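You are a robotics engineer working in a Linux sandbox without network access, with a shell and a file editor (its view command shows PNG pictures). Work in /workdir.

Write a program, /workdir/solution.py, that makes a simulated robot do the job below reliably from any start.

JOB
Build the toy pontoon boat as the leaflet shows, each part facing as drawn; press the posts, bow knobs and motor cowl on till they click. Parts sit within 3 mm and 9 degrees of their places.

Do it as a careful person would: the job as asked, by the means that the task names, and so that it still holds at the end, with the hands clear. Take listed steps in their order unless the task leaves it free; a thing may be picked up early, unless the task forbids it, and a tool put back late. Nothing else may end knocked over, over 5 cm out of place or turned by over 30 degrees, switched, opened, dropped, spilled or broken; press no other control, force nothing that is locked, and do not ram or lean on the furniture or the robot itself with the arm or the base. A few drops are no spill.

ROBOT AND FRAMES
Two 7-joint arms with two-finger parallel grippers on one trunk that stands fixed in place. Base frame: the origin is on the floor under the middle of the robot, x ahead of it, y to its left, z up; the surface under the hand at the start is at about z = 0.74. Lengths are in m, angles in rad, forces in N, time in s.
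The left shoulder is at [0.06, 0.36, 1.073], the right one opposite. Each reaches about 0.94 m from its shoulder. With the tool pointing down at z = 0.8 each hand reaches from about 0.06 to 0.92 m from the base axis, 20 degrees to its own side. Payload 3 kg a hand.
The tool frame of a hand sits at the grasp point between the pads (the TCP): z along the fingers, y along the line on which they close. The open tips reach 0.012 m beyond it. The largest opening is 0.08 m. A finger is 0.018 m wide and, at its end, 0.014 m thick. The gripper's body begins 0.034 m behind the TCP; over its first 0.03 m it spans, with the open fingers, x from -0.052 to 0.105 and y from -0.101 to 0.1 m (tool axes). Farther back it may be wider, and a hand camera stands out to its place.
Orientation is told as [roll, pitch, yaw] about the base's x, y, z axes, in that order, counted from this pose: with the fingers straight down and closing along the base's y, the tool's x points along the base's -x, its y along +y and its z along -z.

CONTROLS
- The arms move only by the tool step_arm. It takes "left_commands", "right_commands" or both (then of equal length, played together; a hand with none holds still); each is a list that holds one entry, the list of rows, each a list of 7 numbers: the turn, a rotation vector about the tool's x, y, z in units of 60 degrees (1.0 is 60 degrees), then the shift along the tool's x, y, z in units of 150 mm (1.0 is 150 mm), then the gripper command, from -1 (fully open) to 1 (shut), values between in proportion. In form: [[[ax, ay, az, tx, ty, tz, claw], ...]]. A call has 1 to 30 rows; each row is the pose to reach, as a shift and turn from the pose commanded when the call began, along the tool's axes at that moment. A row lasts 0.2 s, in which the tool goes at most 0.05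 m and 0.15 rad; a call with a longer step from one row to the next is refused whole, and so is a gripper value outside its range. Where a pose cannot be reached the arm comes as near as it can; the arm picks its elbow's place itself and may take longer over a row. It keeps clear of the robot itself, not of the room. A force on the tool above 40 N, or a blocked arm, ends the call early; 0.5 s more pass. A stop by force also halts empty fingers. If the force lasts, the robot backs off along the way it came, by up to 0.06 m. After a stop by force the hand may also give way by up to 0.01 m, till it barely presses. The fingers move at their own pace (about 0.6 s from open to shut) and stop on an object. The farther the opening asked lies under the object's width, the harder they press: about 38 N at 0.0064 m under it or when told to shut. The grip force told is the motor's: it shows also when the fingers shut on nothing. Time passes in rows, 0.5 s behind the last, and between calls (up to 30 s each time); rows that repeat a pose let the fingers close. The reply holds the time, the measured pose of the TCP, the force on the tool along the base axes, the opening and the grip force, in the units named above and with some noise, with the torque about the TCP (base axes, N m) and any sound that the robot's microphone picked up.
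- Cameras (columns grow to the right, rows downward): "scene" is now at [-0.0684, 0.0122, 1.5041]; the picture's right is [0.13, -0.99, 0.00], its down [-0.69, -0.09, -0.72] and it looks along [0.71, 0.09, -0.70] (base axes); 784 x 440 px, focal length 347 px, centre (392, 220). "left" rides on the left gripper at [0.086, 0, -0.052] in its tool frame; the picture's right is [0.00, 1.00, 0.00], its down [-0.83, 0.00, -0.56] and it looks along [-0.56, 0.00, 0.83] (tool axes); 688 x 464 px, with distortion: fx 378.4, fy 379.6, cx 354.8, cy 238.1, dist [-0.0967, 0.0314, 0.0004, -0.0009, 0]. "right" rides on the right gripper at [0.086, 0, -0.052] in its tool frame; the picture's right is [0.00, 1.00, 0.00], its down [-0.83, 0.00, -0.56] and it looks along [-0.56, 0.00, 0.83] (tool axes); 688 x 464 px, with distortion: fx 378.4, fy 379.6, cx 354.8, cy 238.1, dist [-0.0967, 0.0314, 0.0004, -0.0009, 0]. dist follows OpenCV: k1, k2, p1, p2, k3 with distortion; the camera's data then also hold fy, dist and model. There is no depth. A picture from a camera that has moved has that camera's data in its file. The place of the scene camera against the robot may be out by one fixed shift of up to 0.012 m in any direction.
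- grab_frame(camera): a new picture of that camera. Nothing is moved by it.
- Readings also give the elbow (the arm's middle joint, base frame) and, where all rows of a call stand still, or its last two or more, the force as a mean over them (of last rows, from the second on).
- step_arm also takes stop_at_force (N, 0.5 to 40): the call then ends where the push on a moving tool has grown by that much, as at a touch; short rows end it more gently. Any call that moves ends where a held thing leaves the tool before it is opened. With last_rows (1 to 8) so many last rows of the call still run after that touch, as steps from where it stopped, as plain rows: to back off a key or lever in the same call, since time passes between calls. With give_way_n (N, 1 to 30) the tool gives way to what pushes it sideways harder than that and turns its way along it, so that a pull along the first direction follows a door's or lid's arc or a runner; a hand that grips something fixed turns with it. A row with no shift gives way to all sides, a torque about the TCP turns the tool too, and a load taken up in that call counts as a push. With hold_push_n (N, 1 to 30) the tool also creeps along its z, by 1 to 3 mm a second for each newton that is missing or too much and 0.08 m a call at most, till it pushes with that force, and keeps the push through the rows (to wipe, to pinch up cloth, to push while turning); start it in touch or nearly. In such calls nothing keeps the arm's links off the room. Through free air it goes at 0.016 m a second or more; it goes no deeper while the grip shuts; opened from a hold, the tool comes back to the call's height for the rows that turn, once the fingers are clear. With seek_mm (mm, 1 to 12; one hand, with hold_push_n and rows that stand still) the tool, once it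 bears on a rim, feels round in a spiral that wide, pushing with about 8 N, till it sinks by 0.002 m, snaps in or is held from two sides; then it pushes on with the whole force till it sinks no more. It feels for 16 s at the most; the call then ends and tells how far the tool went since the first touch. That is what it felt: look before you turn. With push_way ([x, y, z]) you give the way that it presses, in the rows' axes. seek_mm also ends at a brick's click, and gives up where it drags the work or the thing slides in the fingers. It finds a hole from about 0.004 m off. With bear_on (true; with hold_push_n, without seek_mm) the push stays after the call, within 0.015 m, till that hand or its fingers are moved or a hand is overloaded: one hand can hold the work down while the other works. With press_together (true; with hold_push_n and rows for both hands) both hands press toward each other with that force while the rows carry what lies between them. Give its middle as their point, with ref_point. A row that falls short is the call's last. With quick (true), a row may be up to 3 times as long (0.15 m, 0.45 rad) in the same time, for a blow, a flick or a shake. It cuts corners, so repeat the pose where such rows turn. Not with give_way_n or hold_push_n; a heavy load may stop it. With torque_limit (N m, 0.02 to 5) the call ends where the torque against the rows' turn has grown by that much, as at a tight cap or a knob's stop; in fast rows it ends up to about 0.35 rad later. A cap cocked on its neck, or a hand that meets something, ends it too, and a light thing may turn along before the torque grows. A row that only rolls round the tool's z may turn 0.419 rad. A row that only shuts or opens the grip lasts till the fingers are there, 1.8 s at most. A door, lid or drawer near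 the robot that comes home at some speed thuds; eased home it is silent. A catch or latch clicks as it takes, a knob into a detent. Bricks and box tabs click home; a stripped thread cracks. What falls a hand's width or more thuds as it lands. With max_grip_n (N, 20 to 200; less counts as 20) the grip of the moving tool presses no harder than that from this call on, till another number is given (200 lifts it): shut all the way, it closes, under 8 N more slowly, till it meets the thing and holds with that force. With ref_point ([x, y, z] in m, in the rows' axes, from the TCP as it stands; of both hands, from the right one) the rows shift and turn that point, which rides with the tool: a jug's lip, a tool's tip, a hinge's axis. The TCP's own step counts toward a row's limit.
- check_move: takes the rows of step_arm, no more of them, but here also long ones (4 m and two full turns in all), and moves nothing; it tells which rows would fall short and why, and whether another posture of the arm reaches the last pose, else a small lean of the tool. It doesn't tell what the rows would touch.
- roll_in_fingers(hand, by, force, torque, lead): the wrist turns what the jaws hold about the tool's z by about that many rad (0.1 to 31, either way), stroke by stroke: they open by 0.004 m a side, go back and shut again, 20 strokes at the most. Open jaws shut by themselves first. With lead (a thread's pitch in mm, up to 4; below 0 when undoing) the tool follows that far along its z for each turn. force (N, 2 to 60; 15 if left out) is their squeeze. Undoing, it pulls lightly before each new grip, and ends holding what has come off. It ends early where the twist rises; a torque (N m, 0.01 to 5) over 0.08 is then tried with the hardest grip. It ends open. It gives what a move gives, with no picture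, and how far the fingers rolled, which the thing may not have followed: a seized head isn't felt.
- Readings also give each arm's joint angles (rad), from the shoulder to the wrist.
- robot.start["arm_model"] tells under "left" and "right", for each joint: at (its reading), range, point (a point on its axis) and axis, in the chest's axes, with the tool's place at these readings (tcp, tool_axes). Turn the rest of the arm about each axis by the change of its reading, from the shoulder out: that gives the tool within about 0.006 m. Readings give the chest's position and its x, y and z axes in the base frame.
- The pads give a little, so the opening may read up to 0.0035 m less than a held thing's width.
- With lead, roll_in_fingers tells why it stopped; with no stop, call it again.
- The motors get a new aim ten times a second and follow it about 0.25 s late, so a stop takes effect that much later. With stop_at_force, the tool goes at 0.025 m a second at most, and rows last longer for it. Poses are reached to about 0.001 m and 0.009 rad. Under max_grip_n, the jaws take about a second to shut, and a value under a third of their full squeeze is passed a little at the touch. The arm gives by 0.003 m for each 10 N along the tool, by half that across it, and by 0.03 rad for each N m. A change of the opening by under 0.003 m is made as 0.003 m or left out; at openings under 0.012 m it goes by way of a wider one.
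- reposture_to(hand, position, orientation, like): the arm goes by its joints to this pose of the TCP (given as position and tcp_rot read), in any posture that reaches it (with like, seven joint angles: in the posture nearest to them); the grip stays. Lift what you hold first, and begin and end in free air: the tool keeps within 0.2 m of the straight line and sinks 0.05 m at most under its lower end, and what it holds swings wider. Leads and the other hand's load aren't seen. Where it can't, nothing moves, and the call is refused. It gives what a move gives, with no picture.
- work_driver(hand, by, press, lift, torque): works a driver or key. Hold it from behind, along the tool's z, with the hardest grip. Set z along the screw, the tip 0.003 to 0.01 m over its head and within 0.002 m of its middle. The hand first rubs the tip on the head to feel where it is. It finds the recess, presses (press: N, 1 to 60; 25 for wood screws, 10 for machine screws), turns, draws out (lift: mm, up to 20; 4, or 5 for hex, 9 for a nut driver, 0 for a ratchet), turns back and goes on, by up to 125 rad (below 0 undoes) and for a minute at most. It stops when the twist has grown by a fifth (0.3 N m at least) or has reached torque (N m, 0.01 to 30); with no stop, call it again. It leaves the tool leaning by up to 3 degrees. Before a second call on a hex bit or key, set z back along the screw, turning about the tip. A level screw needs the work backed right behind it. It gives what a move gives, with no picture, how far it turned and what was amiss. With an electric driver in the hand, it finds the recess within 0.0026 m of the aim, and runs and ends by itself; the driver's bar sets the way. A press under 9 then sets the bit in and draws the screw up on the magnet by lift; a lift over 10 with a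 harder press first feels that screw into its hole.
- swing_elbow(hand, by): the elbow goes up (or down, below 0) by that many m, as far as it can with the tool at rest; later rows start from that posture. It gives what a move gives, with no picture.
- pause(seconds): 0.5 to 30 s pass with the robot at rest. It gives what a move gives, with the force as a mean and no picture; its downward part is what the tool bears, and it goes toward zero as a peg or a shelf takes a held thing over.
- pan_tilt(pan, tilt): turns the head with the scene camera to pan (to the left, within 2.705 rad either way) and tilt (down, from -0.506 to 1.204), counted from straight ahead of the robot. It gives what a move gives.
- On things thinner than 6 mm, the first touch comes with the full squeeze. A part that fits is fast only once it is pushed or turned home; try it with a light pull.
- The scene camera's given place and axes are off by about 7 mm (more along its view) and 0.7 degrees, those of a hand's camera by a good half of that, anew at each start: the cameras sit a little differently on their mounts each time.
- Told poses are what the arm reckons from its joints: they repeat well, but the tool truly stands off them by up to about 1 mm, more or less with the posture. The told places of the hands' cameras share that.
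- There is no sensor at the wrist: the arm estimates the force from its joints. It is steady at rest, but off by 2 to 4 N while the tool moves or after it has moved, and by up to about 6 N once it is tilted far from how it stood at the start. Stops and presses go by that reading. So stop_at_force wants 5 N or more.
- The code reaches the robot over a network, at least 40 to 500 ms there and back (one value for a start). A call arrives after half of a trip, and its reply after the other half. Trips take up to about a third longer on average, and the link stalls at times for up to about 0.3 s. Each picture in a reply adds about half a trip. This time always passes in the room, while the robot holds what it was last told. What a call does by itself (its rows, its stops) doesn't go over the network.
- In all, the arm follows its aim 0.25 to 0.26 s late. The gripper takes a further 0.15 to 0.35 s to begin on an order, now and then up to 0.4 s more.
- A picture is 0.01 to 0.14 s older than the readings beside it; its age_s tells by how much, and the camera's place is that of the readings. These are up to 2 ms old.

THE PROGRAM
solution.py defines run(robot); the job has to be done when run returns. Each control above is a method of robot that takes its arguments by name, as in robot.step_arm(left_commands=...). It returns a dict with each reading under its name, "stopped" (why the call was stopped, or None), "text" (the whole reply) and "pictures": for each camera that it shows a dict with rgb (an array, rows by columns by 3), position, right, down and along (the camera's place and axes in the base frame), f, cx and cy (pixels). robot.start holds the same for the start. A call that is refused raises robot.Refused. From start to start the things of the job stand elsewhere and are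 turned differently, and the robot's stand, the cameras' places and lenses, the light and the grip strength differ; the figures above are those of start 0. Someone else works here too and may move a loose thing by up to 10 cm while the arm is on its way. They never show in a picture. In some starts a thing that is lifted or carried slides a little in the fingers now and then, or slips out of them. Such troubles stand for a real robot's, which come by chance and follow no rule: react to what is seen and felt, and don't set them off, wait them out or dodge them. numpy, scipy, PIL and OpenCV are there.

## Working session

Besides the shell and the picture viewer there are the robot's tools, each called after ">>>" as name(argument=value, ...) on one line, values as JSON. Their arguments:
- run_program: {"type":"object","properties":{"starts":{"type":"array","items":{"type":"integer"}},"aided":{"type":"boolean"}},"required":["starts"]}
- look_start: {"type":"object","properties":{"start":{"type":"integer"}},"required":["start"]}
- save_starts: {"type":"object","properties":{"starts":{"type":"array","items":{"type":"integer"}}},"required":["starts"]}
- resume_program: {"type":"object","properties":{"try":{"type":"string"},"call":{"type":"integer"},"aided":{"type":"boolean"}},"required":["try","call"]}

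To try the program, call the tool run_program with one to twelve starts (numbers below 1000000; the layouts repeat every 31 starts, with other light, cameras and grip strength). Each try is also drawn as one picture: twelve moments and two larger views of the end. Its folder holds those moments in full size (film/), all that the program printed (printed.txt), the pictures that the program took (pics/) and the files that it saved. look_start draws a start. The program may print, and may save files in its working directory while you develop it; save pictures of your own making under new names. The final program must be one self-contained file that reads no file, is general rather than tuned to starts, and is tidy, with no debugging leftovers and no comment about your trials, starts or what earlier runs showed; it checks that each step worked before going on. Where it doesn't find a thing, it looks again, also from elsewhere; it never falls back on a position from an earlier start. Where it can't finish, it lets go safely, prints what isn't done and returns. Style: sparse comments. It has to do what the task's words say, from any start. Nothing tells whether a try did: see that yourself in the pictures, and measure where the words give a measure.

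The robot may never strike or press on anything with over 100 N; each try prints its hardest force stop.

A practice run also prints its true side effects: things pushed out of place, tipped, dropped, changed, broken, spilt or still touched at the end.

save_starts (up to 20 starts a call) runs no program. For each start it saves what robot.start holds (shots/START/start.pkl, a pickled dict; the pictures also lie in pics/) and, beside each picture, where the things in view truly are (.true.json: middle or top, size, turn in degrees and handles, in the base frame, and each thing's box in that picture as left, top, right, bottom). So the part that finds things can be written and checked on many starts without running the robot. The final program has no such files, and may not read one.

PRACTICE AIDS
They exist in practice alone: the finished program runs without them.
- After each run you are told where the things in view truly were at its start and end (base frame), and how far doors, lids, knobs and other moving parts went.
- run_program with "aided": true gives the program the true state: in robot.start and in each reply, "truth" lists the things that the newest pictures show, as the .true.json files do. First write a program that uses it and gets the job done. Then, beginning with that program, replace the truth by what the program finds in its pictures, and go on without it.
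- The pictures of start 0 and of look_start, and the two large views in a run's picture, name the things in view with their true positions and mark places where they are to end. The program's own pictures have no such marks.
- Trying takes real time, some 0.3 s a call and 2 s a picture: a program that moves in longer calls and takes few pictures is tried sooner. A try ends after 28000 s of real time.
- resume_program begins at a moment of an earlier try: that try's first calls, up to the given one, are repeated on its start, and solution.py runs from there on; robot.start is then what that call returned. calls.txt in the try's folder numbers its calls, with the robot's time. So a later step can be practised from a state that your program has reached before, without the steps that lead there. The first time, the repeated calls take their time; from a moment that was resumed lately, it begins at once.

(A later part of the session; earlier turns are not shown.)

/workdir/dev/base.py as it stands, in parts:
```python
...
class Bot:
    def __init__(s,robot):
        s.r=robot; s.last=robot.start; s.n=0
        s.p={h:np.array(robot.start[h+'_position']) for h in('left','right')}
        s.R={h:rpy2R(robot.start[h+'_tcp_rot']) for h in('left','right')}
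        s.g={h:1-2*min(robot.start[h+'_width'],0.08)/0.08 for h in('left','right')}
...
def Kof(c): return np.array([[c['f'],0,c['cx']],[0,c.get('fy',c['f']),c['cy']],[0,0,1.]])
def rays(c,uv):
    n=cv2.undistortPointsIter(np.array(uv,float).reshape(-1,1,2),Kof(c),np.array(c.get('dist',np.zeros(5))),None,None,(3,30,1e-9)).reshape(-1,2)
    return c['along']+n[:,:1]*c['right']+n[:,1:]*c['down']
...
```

View /workdir/tmp/m.png

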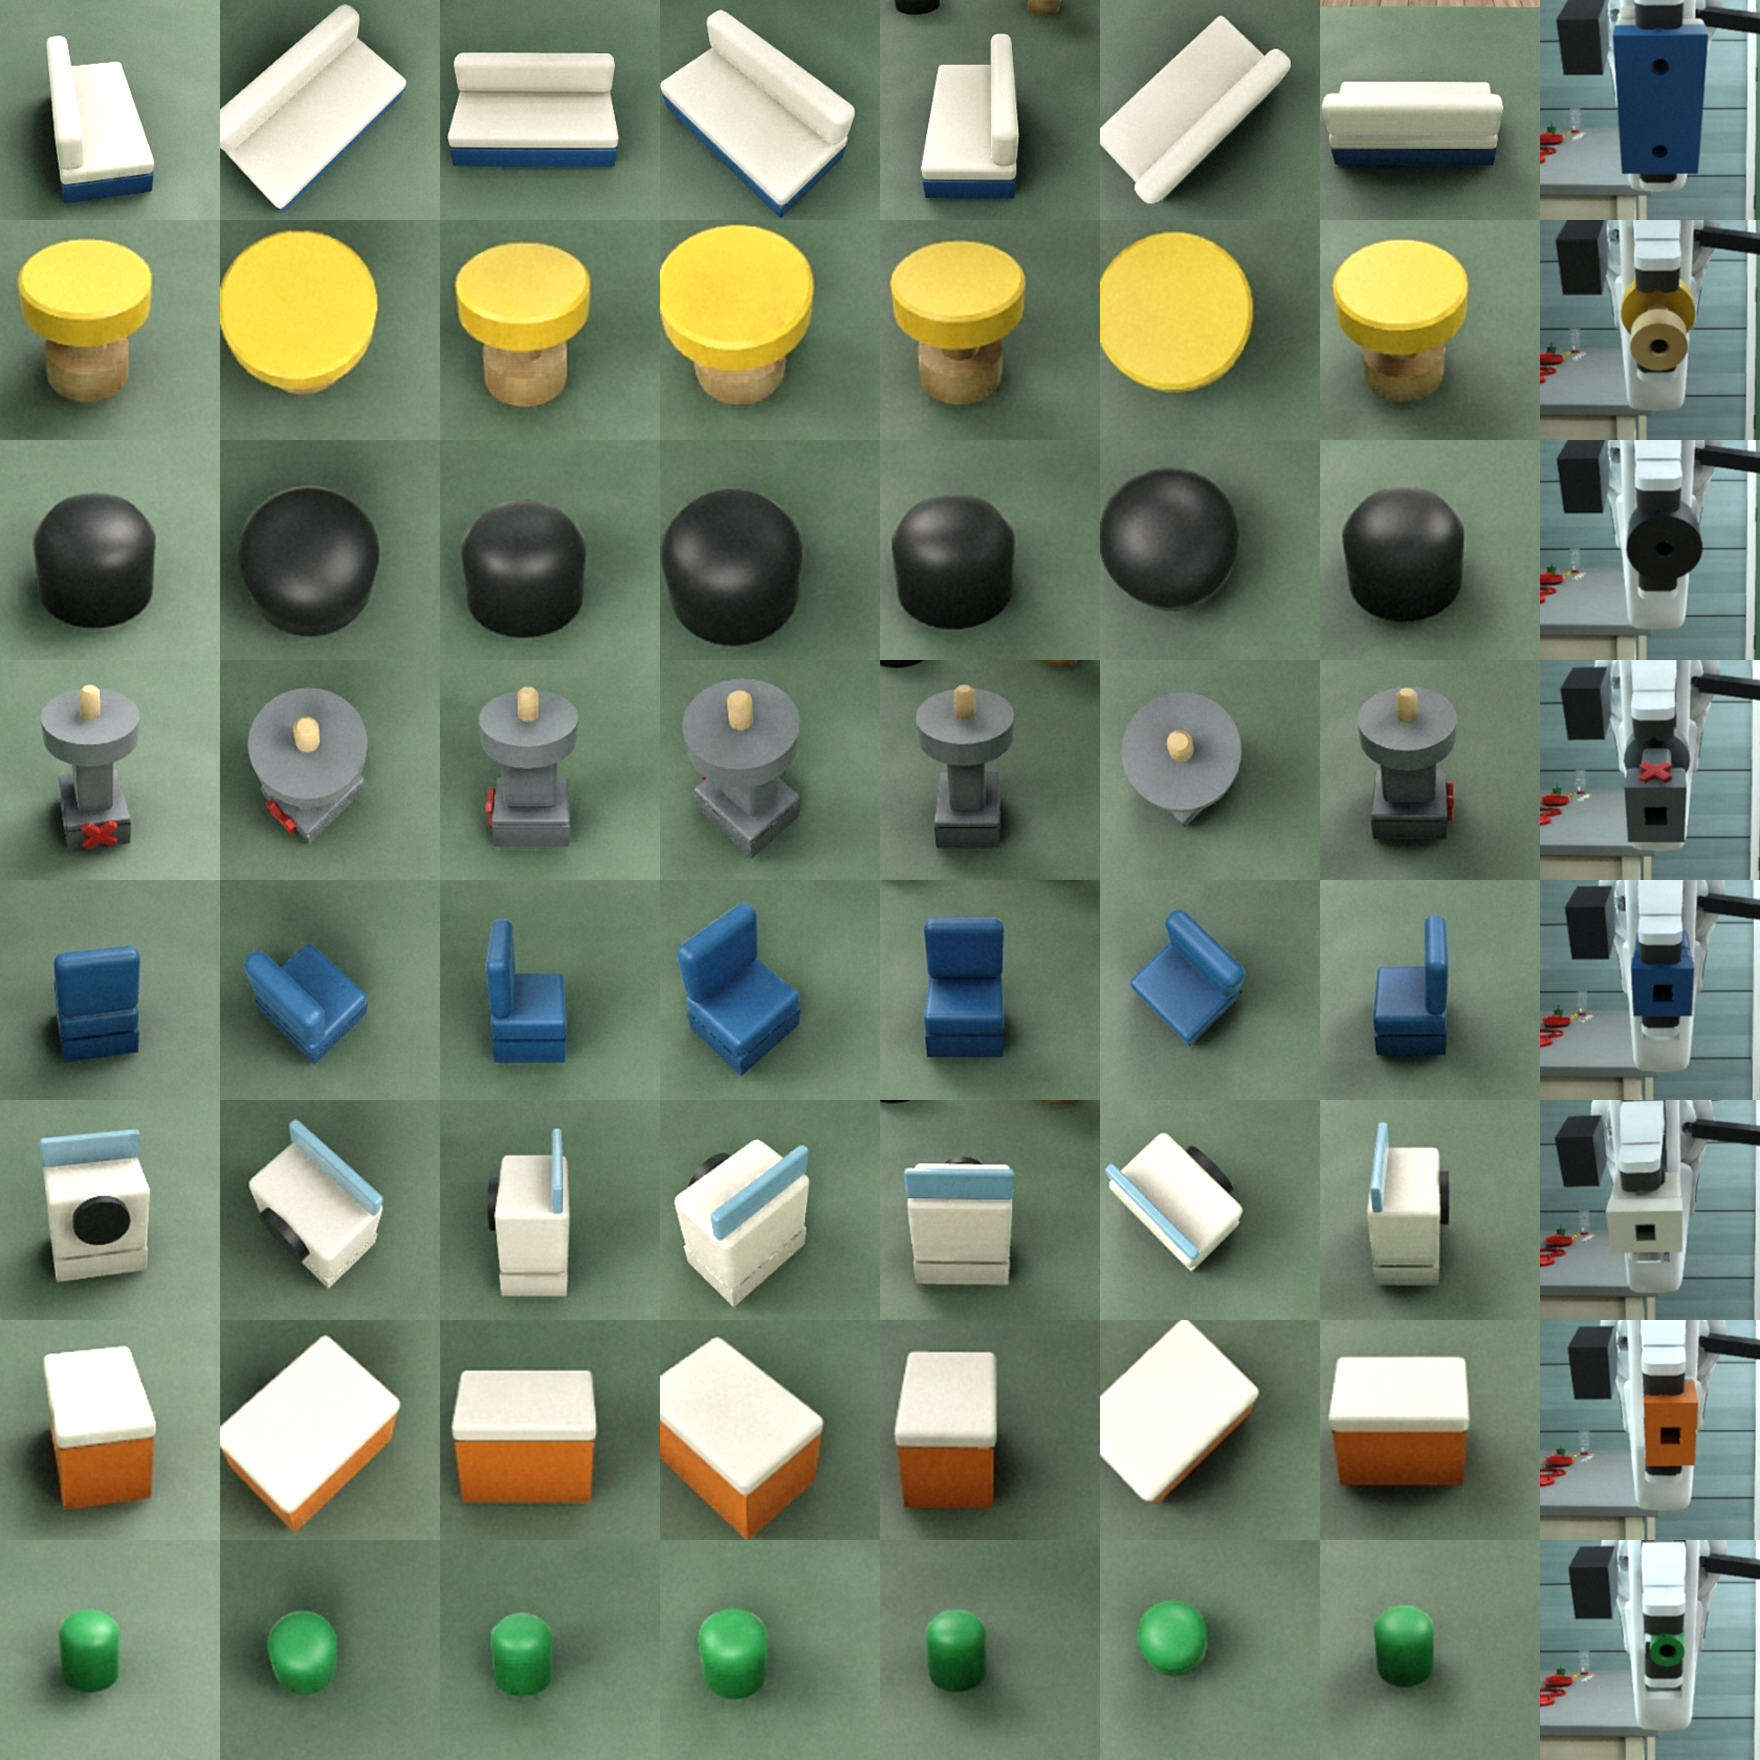

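```bash
cd /workdir; mkdir -p src; python3 - <<'E'
exec(open('/workdir/dev/base.py').read())
def rect(f,c,yaw,z,xr,yr,s=4):
    p=pickle.load(open(f,'rb'))['pic']; a=np.radians(yaw); u=np.array([np.cos(a),np.sin(a),0]); v=np.array([-u[1],u[0],0])
    X,Y=np.meshgrid(np.arange(xr[0]*s,xr[1]*s)/s/1e3,np.arange(yr[1]*s,yr[0]*s,-1)/s/1e3)
    P=np.array([*c,z])+X[...,None]*u+Y[...,None]*v-p['position']
    C=P.reshape(-1,3)@np.column_stack([p['right'],p['down'],p['along']])
    uv=cv2.projectPoints(C,np.zeros(3),np.zeros(3),Kof(p),p['dist'])[0].reshape(*X.shape,2).astype(np.float32)
    im=cv2.remap(p['rgb'],uv,None,cv2.INTER_CUBIC)[:,:,::-1].copy()
    for x in range(-200,200,20):
        if xr[0]<=x<xr[1]: cv2.line(im,((x-xr[0])*s,0),((x-xr[0])*s,8),(0,0,0)); cv2.putText(im,str(x),((x-xr[0])*s-10,20),0,0.4,(255,255,255))
    for y in range(-200,200,20):
        if yr[0]<y<=yr[1]: cv2.line(im,(0,(yr[1]-y)*s),(8,(yr[1]-y)*s),(0,0,0)); cv2.putText(im,str(y),(10,(yr[1]-y)*s+4),0,0.4,(255,255,255))
    return im
R='runs/007_start7/'
a=[rect(R+'hull0.pkl',(0.784,0.138),-88,0.776,(-190,190),(-85,85)),rect(R+'can1.pkl',(0.614,0.273),-4,0.746,(-190,190),(-80,80))]
cv2.imwrite('tmp/m.png',np.vstack(a))
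E
```

```text
(no output)
```

View /workdir/tmp/m.png

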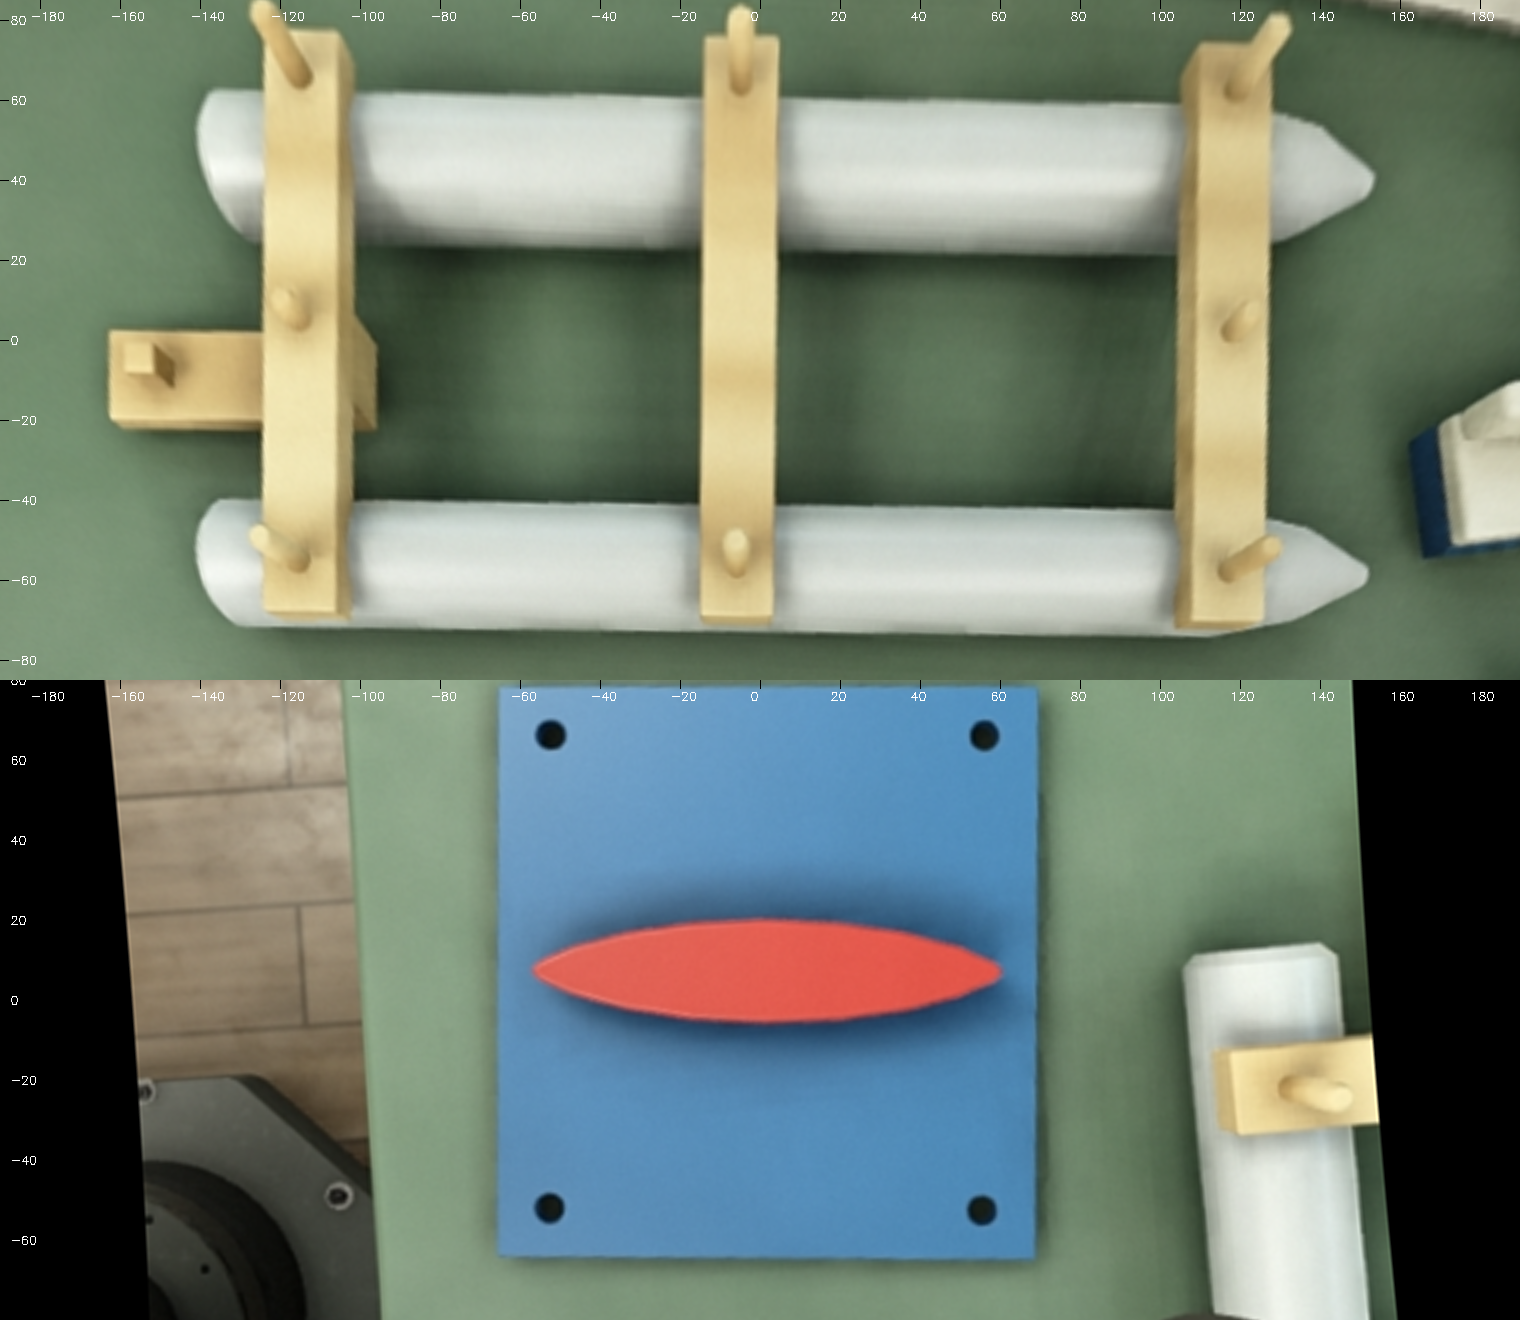

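```bash
cd /workdir; cat > src/10_geom.py <<'E'
"""Builds the toy pontoon boat.

The left arm brings the hull within its reach and mounts the parts in the leaflet's order;
the right arm passes it the parts that lie too far off. All things are located by fitting
solid models to the hand cameras' pictures. Model sizes are in mm, all else in m and rad.
"""
import itertools

import cv2
import numpy as np
from scipy.spatial import ConvexHull
from scipy.spatial.transform import Rotation

X, Y, Z = np.eye(3)
DEG = np.pi / 180


# ---------------------------------------------------------------- poses and solids

def pose(place=(0, 0, 0), turn=(0, 0, 0)):
    T = np.eye(4)
    T[:3, :3] = cv2.Rodrigues(np.array(turn, float))[0]
    T[:3, 3] = place
    return T


def inverse(T):
    out = np.eye(4)
    out[:3, :3] = T[:3, :3].T
    out[:3, 3] = -T[:3, :3].T @ T[:3, 3]
    return out


def apply(T, points):
    return points @ T[:3, :3].T + T[:3, 3]


def shifted(T, by):
    out = T.copy()
    out[:3, 3] += by
    return out


def turned(T, turn):
    """T turned about its own origin; the turn is given along the outer axes."""
    out = T.copy()
    out[:3, :3] = pose(turn=turn)[:3, :3] @ T[:3, :3]
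    return out


def turn_of(T):
    return Rotation.from_matrix(T[:3, :3]).as_rotvec()


def yaw_of(T):
    return np.arctan2(T[1, 0] - T[0, 1], T[0, 0] + T[1, 1])


def wrap(angle, period=2 * np.pi):
    return (angle + period / 2) % period - period / 2


def unit(v):
    return v / np.maximum(np.linalg.norm(v, axis=-1, keepdims=True), 1e-12)


class Solid:
    """A convex lump of one paint."""

    def __init__(self, corners, paint):
        self.corners = np.array(corners, float) / 1000
        self.paint = paint
        hull = ConvexHull(self.corners)
        self.planes, face = np.unique(hull.equations.round(9), axis=0, return_inverse=True)
        self.facets, self.facet_face = hull.simplices, face.ravel()
        i, k = np.nonzero(self.facet_face[:, None] < self.facet_face[hull.neighbors])
        self.edges = np.column_stack([hull.simplices[i, (k + 1) % 3], hull.simplices[i, (k + 2) % 3]])
        self.sides = np.column_stack([self.facet_face[i], self.facet_face[hull.neighbors[i, k]]])
        self.low, self.high = self.corners.min(0), self.corners.max(0)


def box(xs, ys, zs, paint, rounding=0):
    if not rounding:
        return Solid(list(itertools.product(xs, ys, zs)), paint)
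    spans = np.sort([xs, ys, zs], axis=1)
    middle, half = spans.mean(1), (spans[:, 1] - spans[:, 0]) / 2 - rounding
    arc = unit(np.array([v for v in itertools.product((0, 1), repeat=3) if any(v)], float))
    signs = np.array(list(itertools.product((-1, 1), repeat=3)))
    return Solid((middle + signs[:, None] * (half + rounding * arc)).reshape(-1, 3), paint)


def lathe(profile, paint, at=(0, 0), axis=2, sides=24):
    """A round solid; profile lists (radius, height along the axis)."""
    angles = np.arange(sides) * 2 * np.pi / sides
    ring = [(at[0] + r * np.cos(a), at[1] + r * np.sin(a), h) for r, h in profile for a in angles]
    return Solid(np.roll(ring, axis + 1, axis=1), paint)


def cast(solids, origin, rays):
    """Per ray: distance to the first hit, index of the solid that is hit (or -1), normal there."""
    depth = np.full(len(rays), np.inf)
    which = np.full(len(rays), -1)
    normal = np.zeros_like(rays)
    per_ray = 1 / np.where(np.abs(rays) < 1e-12, 1e-12, rays)
    for index, solid in enumerate(solids):
        a, b = (solid.low - origin) * per_ray, (solid.high - origin) * per_ray
        enter = np.minimum(a, b).max(1)
        near = np.flatnonzero((enter <= np.maximum(a, b).min(1)) & (enter < depth))
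        if not len(near):
            continue
        slope = rays[near] @ solid.planes[:, :3].T
        slope[slope == 0] = 1e-12
        t = -(solid.planes[:, :3] @ origin + solid.planes[:, 3]) / slope
        inward = np.where(slope < 0, t, -np.inf)
        enter = inward.max(1)
        hit = (enter <= np.where(slope > 0, t, np.inf).min(1)) & (enter > 0) & (enter < depth[near])
        depth[near[hit]], which[near[hit]] = enter[hit], index
        normal[near[hit]] = solid.planes[inward[hit].argmax(1), :3]
    return depth, which, normal
E
cat > dev/pmodels.py <<'E'
# parametric models for measuring
RGB=dict(table=(110,135,110),white=(225,222,208),plank=(205,150,85),pale=(222,198,135),silver=(190,195,192),grey=(105,108,110),black=(30,30,30),
 blue=(75,130,185),navy=(35,75,125),red=(215,70,62),green=(60,170,85),yellow=(235,205,50),orange=(200,105,35),sky=(135,180,200),hole=(30,25,20))
def pin(x,y,z0,z1,r=3,ch=1.2,cr=.8,paint='pale'): return lathe([(r,z0),(r,z1-ch),(r-cr,z1)],paint,(x,y),sides=16)
def stud(x,y,z0,z1,s=3.5): return box((x-s,x+s),(y-s,y+s),(z0,z1),'pale')
def hole(x,y,z,r): return lathe([(r,z-.02),(r,z+.02)],'hole',(x,y),sides=16)
P0=dict(L=130,W=24.5,T=8,H=18,hr=3.7,hx=114,hm=-8,hy=8.5,pr=3,ss=3.5,tx=62,cx=-84,ew=4.5,b1=81,b2=39,b3=-40,b4=-82,by=0,chx=-82,cox=-36,sy=0,ch=1.2,cr=.8,
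 Rhy=58,bz0=30,bz1=38,bw=9,bl=70,pz=56,pz2=46,poy=50,poz=17,por=17,pox0=-148,pox1=120,pox2=145,pox3=163,por2=12,por3=2,poc=2,pocr=2,
 brx0=-174,brx1=-105,bry=12,brz0=8,brz1=14,brs=-161,brh=24,bkx=-123,Hx=114,Hm=-8,
 cX=66,cY=70,cT=6,chx_=53,chy=58,chr=3.7,kL=56,kW=12.5,kH=21,kt=1,
 rL=85,rW=17,rT=8,rs=45,sr=6,s0=8,s1=78,s2=88,spr=3)
def plank(p,kind):
    g=p.__getitem__; L,W,T,H=g('L'),g('W'),g('T'),g('H'); pn=lambda x,y:pin(x,y,T,H,g('pr'),g('ch'),g('cr'))
    if kind=='mid': return [box((-L,L),(-W,W),(0,T),'plank'),hole(g('hx'),0,T,g('hr')),hole(-g('hx'),0,T,g('hr')),pn(g('tx'),0),stud(g('cx'),0,T,H,g('ss'))]
    s=1 if kind=='red' else -1
    o=[box((-L,L),(-s*W,s*(W-g('ew'))),(0,T),'plank'),box((-L,L),(s*(W-g('ew')),s*W),(0,T),kind)]+[hole(x,s*g('hy'),T,g('hr')) for x in(g('hx'),g('hm'),-g('hx'))]+[pn(g(k),s*g('by')) for k in('b1','b2')]
    return o+([pn(g(k),g('by')) for k in('b3','b4')] if s>0 else [stud(g(k),-g('sy'),T,H,g('ss')) for k in('chx','cox')])
def hull(p):
    g=p.__getitem__; o=[]
    for s in(1,-1): o.append(lathe([(g('por')-g('pocr'),g('pox0')),(g('por'),g('pox0')+g('poc')),(g('por'),g('pox1')),(g('por2'),g('pox2')),(g('por3'),g('pox3'))],'silver',(s*g('poy'),g('poz')),axis=0))
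    for x in(g('Hx'),g('Hm'),-g('Hx')):
        o.append(box((x-g('bw'),x+g('bw')),(-g('bl'),g('bl')),(g('bz0'),g('bz1')),'pale'))
        o+=[pin(x,s*g('Rhy'),g('bz1'),g('pz'),g('pr'),g('ch'),g('cr')) for s in(1,-1)]
    o+=[pin(s*g('Hx'),0,g('bz1'),g('pz2'),g('pr'),g('ch'),g('cr')) for s in(1,-1)]
    o+=[box((g('brx0'),g('brx1')),(-g('bry'),g('bry')),(g('brz0'),g('brz1')),'pale'),box((g('bkx'),g('brx1')),(-g('bry'),g('bry')),(g('brz1'),g('bz0')),'pale'),stud(g('brs'),0,g('brz1'),g('brh'),g('ss'))]
    return o
def canopy(p):
    g=p.__getitem__
    return [box((-g('cX'),g('cX')),(-g('cY'),g('cY')),(0,g('cT')),'blue'),Solid([(g('kL')*t,s*(g('kt')+(g('kW')-g('kt'))*(1-t*t)),z) for t in np.linspace(-1,1,11) for s in(1,-1) for z in(g('cT'),g('kH'))],'red')]+[hole(a*g('chx_'),b*g('chy'),g('cT'),g('chr')) for a in(1,-1) for b in(1,-1)]
def rack(p):
    g=p.__getitem__; o=[box((-g('rL'),g('rL')),(-g('rW'),g('rW')),(0,g('rT')),'plank')]
    for k in(-1.5,-.5,.5,1.5): o+=[lathe([(g('sr'),g('s0')),(g('sr'),g('s1'))],'white',(k*g('rs'),0)),pin(k*g('rs'),0,g('s1'),g('s2'),g('spr'),g('ch'),g('cr'))]
    return o
P0.update(BL=33,BW=17,Bz1=12,Bz2=18,Bz3=34,Bt=8,Br=2,Bl0=33,Bw0=17,Br2=3,
 Tr=16,Tz0=25,Tz1=33,Tc=1,Tbr=10.5,Tbz=13,Tsr=4,
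 Cr=15.5,Cz=18,Cz1=24,Cr1=10,
 Mx=11,My=10,Mz=17,Mcx=8,Mcy=5,Mdr=15,Md0=38,Md1=46,Mh=56,Mpx=14,Mpz=9,Mpr=5,
 SX=12,SY=13,Sz1=12,Sz2=19,Sz3=42,St=7,Sr=2,Sr2=3,
 KX=11,KY=16,Kz1=12,Kz2=36,Kz3=46,Kr=2,Ks0=6,Ks1=9,Ksy=15,Kwx=14,Kwz=25,Kwr=9,
 OX=16,OY=11,Oz=20,OX1=16.5,OY1=11.5,Oz1=25,Or=1.5,Nr=7.5,Nz=14,Nz1=17,Nr1=5)
def bench(p):
    g=p.__getitem__; L,W=g('BL'),g('BW')
    return [box((-g('Bl0'),g('Bl0')),(-g('Bw0'),g('Bw0')),(0,g('Bz1')),'navy'),box((-L,L),(-W,W),(g('Bz1'),g('Bz2')),'white',g('Br')),box((-L,L),(W-g('Bt'),W),(g('Bz2'),g('Bz3')),'white',g('Br2'))]
def table(p):
    g=p.__getitem__
    return [lathe([(g('Tbr'),0),(g('Tbr'),g('Tbz'))],'plank'),lathe([(g('Tsr'),g('Tbz')),(g('Tsr'),g('Tz0'))],'plank'),lathe([(g('Tr'),g('Tz0')),(g('Tr'),g('Tz1')-g('Tc')),(g('Tr')-g('Tc'),g('Tz1'))],'yellow')]
def cowl(p):
    g=p.__getitem__; return [lathe([(g('Cr'),0),(g('Cr'),g('Cz')),(g('Cr1'),g('Cz1'))],'black')]
def knob(p):
    g=p.__getitem__; return [lathe([(g('Nr'),0),(g('Nr'),g('Nz')),(g('Nr1'),g('Nz1'))],'green')]
def motor(p):
    g=p.__getitem__; pm=lambda k:(-g(k),g(k))
    return [box(pm('Mx'),pm('My'),(0,g('Mz')),'grey'),box(pm('Mcx'),pm('Mcy'),(g('Mz'),g('Md0')),'grey'),lathe([(g('Mdr'),g('Md0')),(g('Mdr'),g('Md1'))],'grey'),pin(0,0,g('Md1'),g('Mh')),lathe([(g('Mpr'),-g('Mpx')),(g('Mpr'),-g('Mx'))],'red',(0,g('Mpz')),axis=0,sides=8)]
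def chair(p):
    g=p.__getitem__; pm=lambda k:(-g(k),g(k))
    return [box(pm('SX'),pm('SY'),(0,g('Sz1')),'navy'),box(pm('SX'),pm('SY'),(g('Sz1'),g('Sz2')),'navy',g('Sr')),box((-g('SX'),g('St')-g('SX')),pm('SY'),(g('Sz2'),g('Sz3')),'navy',g('Sr2'))]
def console(p):
    g=p.__getitem__; pm=lambda k:(-g(k),g(k))
    return [box(pm('KX'),pm('KY'),(0,g('Kz1')),'white'),box(pm('KX'),pm('KY'),(g('Kz1'),g('Kz2')),'white',g('Kr')),box((g('Ks0'),g('Ks1')),pm('Ksy'),(g('Kz2'),g('Kz3')),'sky'),lathe([(g('Kwr'),-g('Kwx')),(g('Kwr'),-g('KX'))],'black',(0,g('Kwz')),axis=0)]
def cooler(p):
    g=p.__getitem__; pm=lambda k:(-g(k),g(k))
    return [box(pm('OX'),pm('OY'),(0,g('Oz')),'orange'),box(pm('OX1'),pm('OY1'),(g('Oz'),g('Oz1')),'white',g('Or'))]
MODELS=dict(mid=lambda p:plank(p,'mid'),red=lambda p:plank(p,'red'),green=lambda p:plank(p,'green'),hull=hull,canopy=canopy,rack=rack,bench=bench,table=table,cowl=cowl,knob=knob,motor=motor,chair=chair,console=console,cooler=cooler)
E
cat > dev/measure.py <<'E'
import pickle,sys,glob,json
exec(open('/workdir/src/10_geom.py').read()); exec(open('/workdir/dev/pmodels.py').read())
np.set_printoptions(precision=3,suppress=True,linewidth=200)
class V:
    def __init__(s,f):
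        p=pickle.load(open(f,'rb'))['pic']; s.name=f.split('/')[-1][:-4]
        s.K=np.array([[p['f'],0,p['cx']],[0,p['fy'],p['cy']],[0,0,1.]])
        m=cv2.initUndistortRectifyMap(s.K,p['dist'],None,s.K,(688,464),cv2.CV_32FC1)
        s.im=cv2.remap(p['rgb'].astype(np.float32),*m,cv2.INTER_CUBIC)
        s.told=np.eye(4); s.told[:3,:3]=Rotation.from_matrix(np.column_stack([p['right'],p['down'],p['along']])).as_matrix(); s.told[:3,3]=p['position']
def proj(v,C): return C[:,:2]/C[:,2:]*np.diag(v.K)[:2]+v.K[:2,2]
def scene_cast(v,cam,objs,uv):
    r=np.column_stack([(uv-v.K[:2,2])/np.diag(v.K)[:2],np.ones(len(uv))])
    D=np.full(len(uv),np.inf); col=np.tile(np.array(RGB['table'],float),(len(uv),1))
    for so,T in objs:
        M=inverse(T)@cam; d,w,n=cast(so,M[:3,3],r@M[:3,:3].T); k=d<D; D[k]=d[k]
        col[k]=np.array([RGB[x.paint] for x in so])[w[k]]*(0.7+0.3*(n[k]@T[2,:3]))[:,None]
    return D,col
def terms(v,cam,so,T,objs,reach):
    M=inverse(cam)@T; eye=inverse(M)[:3,3]; out=[]; off=0
    for s in so:
        front=s.planes[:,:3]@eye+s.planes[:,3]>0; a,b=front[s.sides].T; n=s.planes[s.sides,:3]
        use=(a!=b)|(a&b&(np.abs((n[:,0]-n[:,1])@T[2,:3])>0.8))
        for e in s.edges[use]:
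            C=apply(M,s.corners[e])
            if C[:,2].min()<0.03: continue
            u=proj(v,C); L=np.linalg.norm(u[1]-u[0]); 
            if L<0.6: continue
            k=max(1,int(L/3)); t=unit(u[1]-u[0])
            out+=[(off+e[0],off+e[1],(i+.5)/k,-t[1],t[0],min(1,L/3)) for i in range(k)]
        off+=len(s.corners)
    if not out: return None
    o=np.array(out); Vx=np.vstack([s.corners for s in so]); i0,i1=o[:,:2].astype(int).T; t=o[:,2:3]
    C=apply(M,Vx[i0]*(1-t)+Vx[i1]*t); uv=proj(v,C); n=o[:,3:5]
    ok=(uv[:,0]>12)&(uv[:,0]<676)&(uv[:,1]>12)&(uv[:,1]<452)&~((uv[:,1]>335)&((uv[:,0]<250)|(uv[:,0]>460)))
    ok&=scene_cast(v,cam,objs,uv)[0]>C[:,2]-0.0004
    c=scene_cast(v,cam,objs,uv+1.5*n)[1]-scene_cast(v,cam,objs,uv-1.5*n)[1]; ok&=np.linalg.norm(c,axis=1)>20
    if ok.sum()<5: return None
    o,uv,n,c=o[ok],uv[ok],n[ok],unit(c[ok]); s=np.arange(-reach-1.5,reach+1.6,.5); tg=n[:,::-1]*[1,-1]
    pr=sum(cv2.remap(v.im,(uv[:,None]+s[:,None]*n[:,None]+k*tg[:,None]).astype(np.float32),None,cv2.INTER_LINEAR) for k in(-.7,0,.7))/3
    pr=(pr*c[:,None]).sum(2); m=pr[:,4:]-pr[:,:-4]; s=s[2:-2]
    pk=(m[:,1:-1]>=m[:,:-2])&(m[:,1:-1]>m[:,2:]); sc=np.where(pk,m[:,1:-1]*np.exp(-.5*(s[1:-1]/reach)**2),0); j=sc.argmax(1)+1; r=np.arange(len(j))
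    d=s[j]+.25*(m[r,j-1]-m[r,j+1])/np.minimum(m[r,j-1]-2*m[r,j]+m[r,j+1],-1e-6); w=np.clip(sc.max(1)/30,0,1)*np.sqrt(o[:,5]); k=sc.max(1)>6
    return dict(i0=o[k,0].astype(int),i1=o[k,1].astype(int),t=o[k,2:3],n=n[k],q=(uv+d[:,None]*n)[k],w=w[k],uv=uv,good=k)
def run(views,things,free,reaches,p,cam0=np.zeros(6),pervw=0.0):
    # things: name->(model,pose,view names or None)
    names=list(things); nv=len(views); x=np.concatenate([cam0,[0,0],np.zeros(3*len(names)),np.zeros(3*nv),[p[k] for k in free]]); o1=8+3*len(names); o2=o1+3*nv
    sig=np.concatenate([[.005]*3,[.01]*3,[.002,1],np.tile([.02,.02,.3],len(names)),[pervw+1e-6]*(3*nv),[3]*len(free)]); x0=x.copy(); x0[:6]=0
    def unpack(x):
        C=pose(x[:3],x[3:6]); q=dict(p); q.update(zip(free,x[o2:]))
        return [shifted(v.told,x[o1+3*i:o1+3*i+3])@C for i,v in enumerate(views)],{n:turned(shifted(things[n][1],[*x[8+3*i:10+3*i],x[6]]),Z*x[10+3*i]) for i,n in enumerate(names)},q
    for reach in reaches:
        cams,Ts,q=unpack(x); so={n:MODELS[things[n][0]](q) for n in names}; obs=[]
        for i,v in enumerate(views):
            vis=[n for n in names if things[n][2] is None or v.name in things[n][2]]; objs=[(so[n],Ts[n]) for n in vis]
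            for n in vis:
                t=terms(v,cams[i],so[n],Ts[n],objs,reach)
                if t: obs.append((i,n,t))
        VX={n:np.vstack([s.corners for s in so[n]]) for n in names}; dV={n:[] for n in names}; xs=x[o2:].copy()
        for k in free:
            q2=dict(q); q2[k]+=.01
            for n in names: dV[n].append((np.vstack([s.corners for s in MODELS[things[n][0]](q2)])-VX[n])/.01)
        def res(x):
            cams,Ts,q=unpack(x); W={n:VX[n]+(np.tensordot(x[o2:]-xs,np.array(dV[n]),1) if free else 0) for n in names}
            return np.concatenate([((proj(views[i],apply(inverse(cams[i])@Ts[n],W[n][t['i0']]*(1-t['t'])+W[n][t['i1']]*t['t']))-t['q'])*t['n']).sum(1) for i,n,t in obs])
        w0=np.concatenate([t['w'] for _,_,t in obs]); r=res(x)
        J=np.column_stack([(res(x+np.eye(len(x))[k]*sig[k]*1e-4)-r)/1e-4 for k in range(len(x))])
        for it in range(5):
            w=w0**2/(1+(r/(reach/4))**2)/0.5**2/4
            x=x+sig*np.linalg.solve((J.T*w)@J+np.eye(len(x)),-(J.T*w)@r-(x-x0)/sig); r=res(x)
        print(reach,len(r),'med',np.median(np.abs(r)).round(3),x[:3]*1e3,x[3:6]/DEG,'dz',(x[6]*1e3).round(2),flush=True)
    cams,Ts,q=unpack(x)
    if pervw: print('view shifts',x[o1:o2].reshape(-1,3).std(0)*1e3,np.abs(x[o1:o2]).max()*1e3)
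    for n in names: things[n]=(things[n][0],Ts[n],things[n][2])
    return x[:6],q,obs,cams
def draw(views,obs,i,sc=3):
    im=cv2.resize(np.clip(views[i].im,0,255).astype(np.uint8),None,fx=sc,fy=sc,interpolation=cv2.INTER_CUBIC)[:,:,::-1].copy()
    for j,n,t in obs:
        if j==i:
            for u,g in zip(t['uv'],t['good']): cv2.circle(im,tuple(int(a) for a in np.round((u+.5)*sc-.5)),1,(255,0,255) if g else (0,0,0),-1)
    return im
E
cat > dev/m1.py <<'E'
exec(open('/workdir/dev/measure.py').read())
views=[V(f) for f in sorted(glob.glob('runs/007_start7/*.pkl'))]
at=lambda x,y,a:pose([x,y,.74],Z*a*DEG)
th=dict(canopy=('canopy',at(.614,.273,-4),None),mid=('mid',at(.713,.395,1),None),green=('green',at(.739,.47,0),None),red=('red',at(.75,.62,28),None))
p=dict(P0)
cam,p,obs,cams=run([v for v in views if v.name[:3] in('can','mid','grn','red')],th,[],(16,12,8,5,3),p)
th['hull']=('hull',at(.784,.138,-88)@pose([.0055,0,0]),None)
pickle.dump((cam,th),open('tmp/m1.pkl','wb'))
v=[v for v in views if v.name=='rack3'][0]; c=v.told@pose(cam[:3],cam[3:])
cv2.imwrite('tmp/m.png',v.im[:,:,::-1])
for n in th: print(n,th[n][1][:3,3],yaw_of(th[n][1])/DEG)
E
time python3 dev/m1.py
```

```text
16 17943 med 0.869 [-4.495  3.025  2.294] [ 0.788 -0.473  0.046] dz 2.68
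12 20368 med 0.512 [-5.75   0.875  5.313] [ 0.527 -0.227 -0.429] dz 0.5
8 20117 med 0.508 [-5.794  0.852  5.354] [ 0.525 -0.209 -0.427] dz 0.49
5 19839 med 0.493 [-5.805  0.88   5.321] [ 0.53  -0.201 -0.416] dz 0.53
3 19435 med 0.475 [-5.781  0.931  5.275] [ 0.54  -0.205 -0.403] dz 0.57
canopy [0.614 0.273 0.741] -3.7732778734670998
mid [0.714 0.394 0.741] 1.306972784467878
green [0.74  0.47  0.741] -0.3003499322644339
red [0.751 0.62  0.741] 27.601483231045535
hull [0.784 0.133 0.74 ] -88.0[ WARN:0@8.012] global loadsave.cpp:1063 imwrite_ Unsupported depth image for selected encoder is fallbacked to CV_8U.

real	0m8.268s
user	0m8.891s
sys	0m0.243s
```

View /workdir/tmp/m.png

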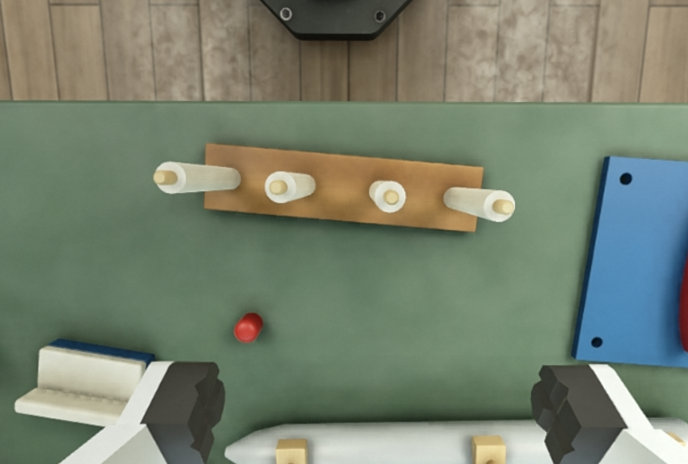

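```bash
cd /workdir; cat > dev/m2.py <<'E'
exec(open('/workdir/dev/measure.py').read())
views=[V(f) for f in sorted(glob.glob('runs/007_start7/*.pkl'))]
cam,th=pickle.load(open('tmp/m1.pkl','rb')); p=dict(P0)
v=[v for v in views if v.name=='rack3'][0]; c=v.told@pose(cam[:3],cam[3:])
def bp(uv,z):
    r=np.column_stack([(np.array(uv)-v.K[:2,2])/np.diag(v.K)[:2],np.ones(len(uv))])@c[:3,:3].T; return c[:3,3]+r*((z-c[2,3])/r[:,2])[:,None]
Q=bp([(206,144),(483,167),(476,232),(205,208)],.748); print(Q,np.linalg.norm(Q-np.roll(Q,1,0),axis=1))
m=Q.mean(0); a=np.arctan2(*(Q[1]-Q[0])[1::-1]); p['rL']=np.linalg.norm(Q[1]-Q[0])*500; p['rW']=np.linalg.norm(Q[1]-Q[2])*500
th['rack']=('rack',pose([m[0],m[1],.74],Z*a),None)
for z in(.82,.83,.84): print(z,apply(inverse(th['rack'][1]),bp([(160,177),(278,187),(391,197),(506,207)],z)).ravel()*1e3)
p['rs']=40
free='L W T H hr hx hm hy pr ss tx cx ew b1 b2 b3 b4 by chx cox sy Rhy bz0 bz1 bw bl pz pz2 poy poz por pox0 pox1 pox2 pox3 por2 brx0 brx1 bry brz0 brz1 brs brh Hx Hm cX cY cT chx_ chy chr kL kW kH rL rW rT rs sr s0 s1 s2 spr'.split()
cam,p,obs,cams=run(views,th,[],(10,6),p,cam)
cam,p,obs,cams=run(views,th,free,(10,8,6,4,3,2,2),p,cam,pervw=0.0003)
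print({k:round(float(p[k]),2) for k in free})
pickle.dump((cam,th,p),open('tmp/m2.pkl','wb'))
ix={v.name:i for i,v in enumerate(views)}
cv2.imwrite('tmp/m.png',np.vstack([np.hstack([draw(views,obs,ix[n],1.4) for n in r]) for r in(('hull4','hull3'),('rack1','grn1'))]))
E
time python3 dev/m2.py
```

```text
[[ 0.539 -0.038  0.748]
 [ 0.551  0.13   0.748]
 [ 0.591  0.128  0.748]
 [ 0.577 -0.04   0.748]] [0.039 0.168 0.04  0.169]
0.82 [-75.16    0.093  80.    -24.926  -0.02   80.     23.381  -0.307  80.     72.734  -0.526  80.   ]
0.83 [-70.006   0.433  90.    -22.868   0.327  90.     22.462   0.057  90.     68.773  -0.148  90.   ]
0.84 [-64.852   0.773 100.    -20.81    0.674 100.     21.542   0.422 100.     64.812   0.23  100.   ]
10 36094 med 0.721 [-5.774  0.426  5.522] [ 0.434 -0.232 -0.386] dz -0.48
6 35391 med 0.623 [-5.747  0.484  5.429] [ 0.448 -0.229 -0.376] dz -0.4
10 36514 med 0.245 [-5.731  1.018  5.001] [ 0.59  -0.234 -0.35 ] dz -0.04
8 37461 med 0.208 [-5.67   1.019  4.984] [ 0.596 -0.243 -0.346] dz -0.08
6 37409 med 0.185 [-5.672  1.058  4.982] [ 0.595 -0.242 -0.345] dz 0.01
4 37001 med 0.17 [-5.681  1.112  4.964] [ 0.596 -0.24  -0.344] dz 0.12
3 36744 med 0.164 [-5.684  1.131  4.959] [ 0.594 -0.24  -0.343] dz 0.17
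2 36147 med 0.155 [-5.687  1.146  4.957] [ 0.592 -0.24  -0.343] dz 0.22
2 36120 med 0.154 [-5.689  1.145  4.956] [ 0.591 -0.239 -0.343] dz 0.22
view shifts [0.144 0.139 0.244] 0.5387057433966115
{'L': 129.81, 'W': 24.48, 'T': 8.59, 'H': 17.34, 'hr': 3.41, 'hx': 112.89, 'hm': -6.98, 'hy': 7.86, 'pr': 2.98, 'ss': 3.84, 'tx': 58.19, 'cx': -79.93, 'ew': 4.89, 'b1': 77.99, 'b2': 37.88, 'b3': -39.8, 'b4': -79.88, 'by': 1.82, 'chx': -78.92, 'cox': -34.03, 'sy': -2.15, 'Rhy': 57.92, 'bz0': 28.65, 'bz1': 37.88, 'bw': 8.9, 'bl': 69.93, 'pz': 56.27, 'pz2': 47.3, 'poy': 51.96, 'poz': 16.3, 'por': 16.09, 'pox0': -142.84, 'pox1': 122.15, 'pox2': 142.4, 'pox3': 161.68, 'por2': 12.0, 'brx0': -177.04, 'brx1': -107.05, 'bry': 11.93, 'brz0': 6.73, 'brz1': 11.75, 'brs': -163.09, 'brh': 20.75, 'Hx': 113.11, 'Hm': -7.05, 'cX': 65.95, 'cY': 69.95, 'cT': 5.65, 'chx_': 53.02, 'chy': 58.04, 'chr': 3.65, 'kL': 56.74, 'kW': 11.94, 'kH': 20.23, 'rL': 84.71, 'rW': 19.86, 'rT': 7.94, 'rs': 46.01, 'sr': 6.61, 's0': 8.58, 's1': 83.56, 's2': 92.46, 'spr': 3.02}
real	1m6.390s
user	1m13.446s
sys	0m0.509s
```

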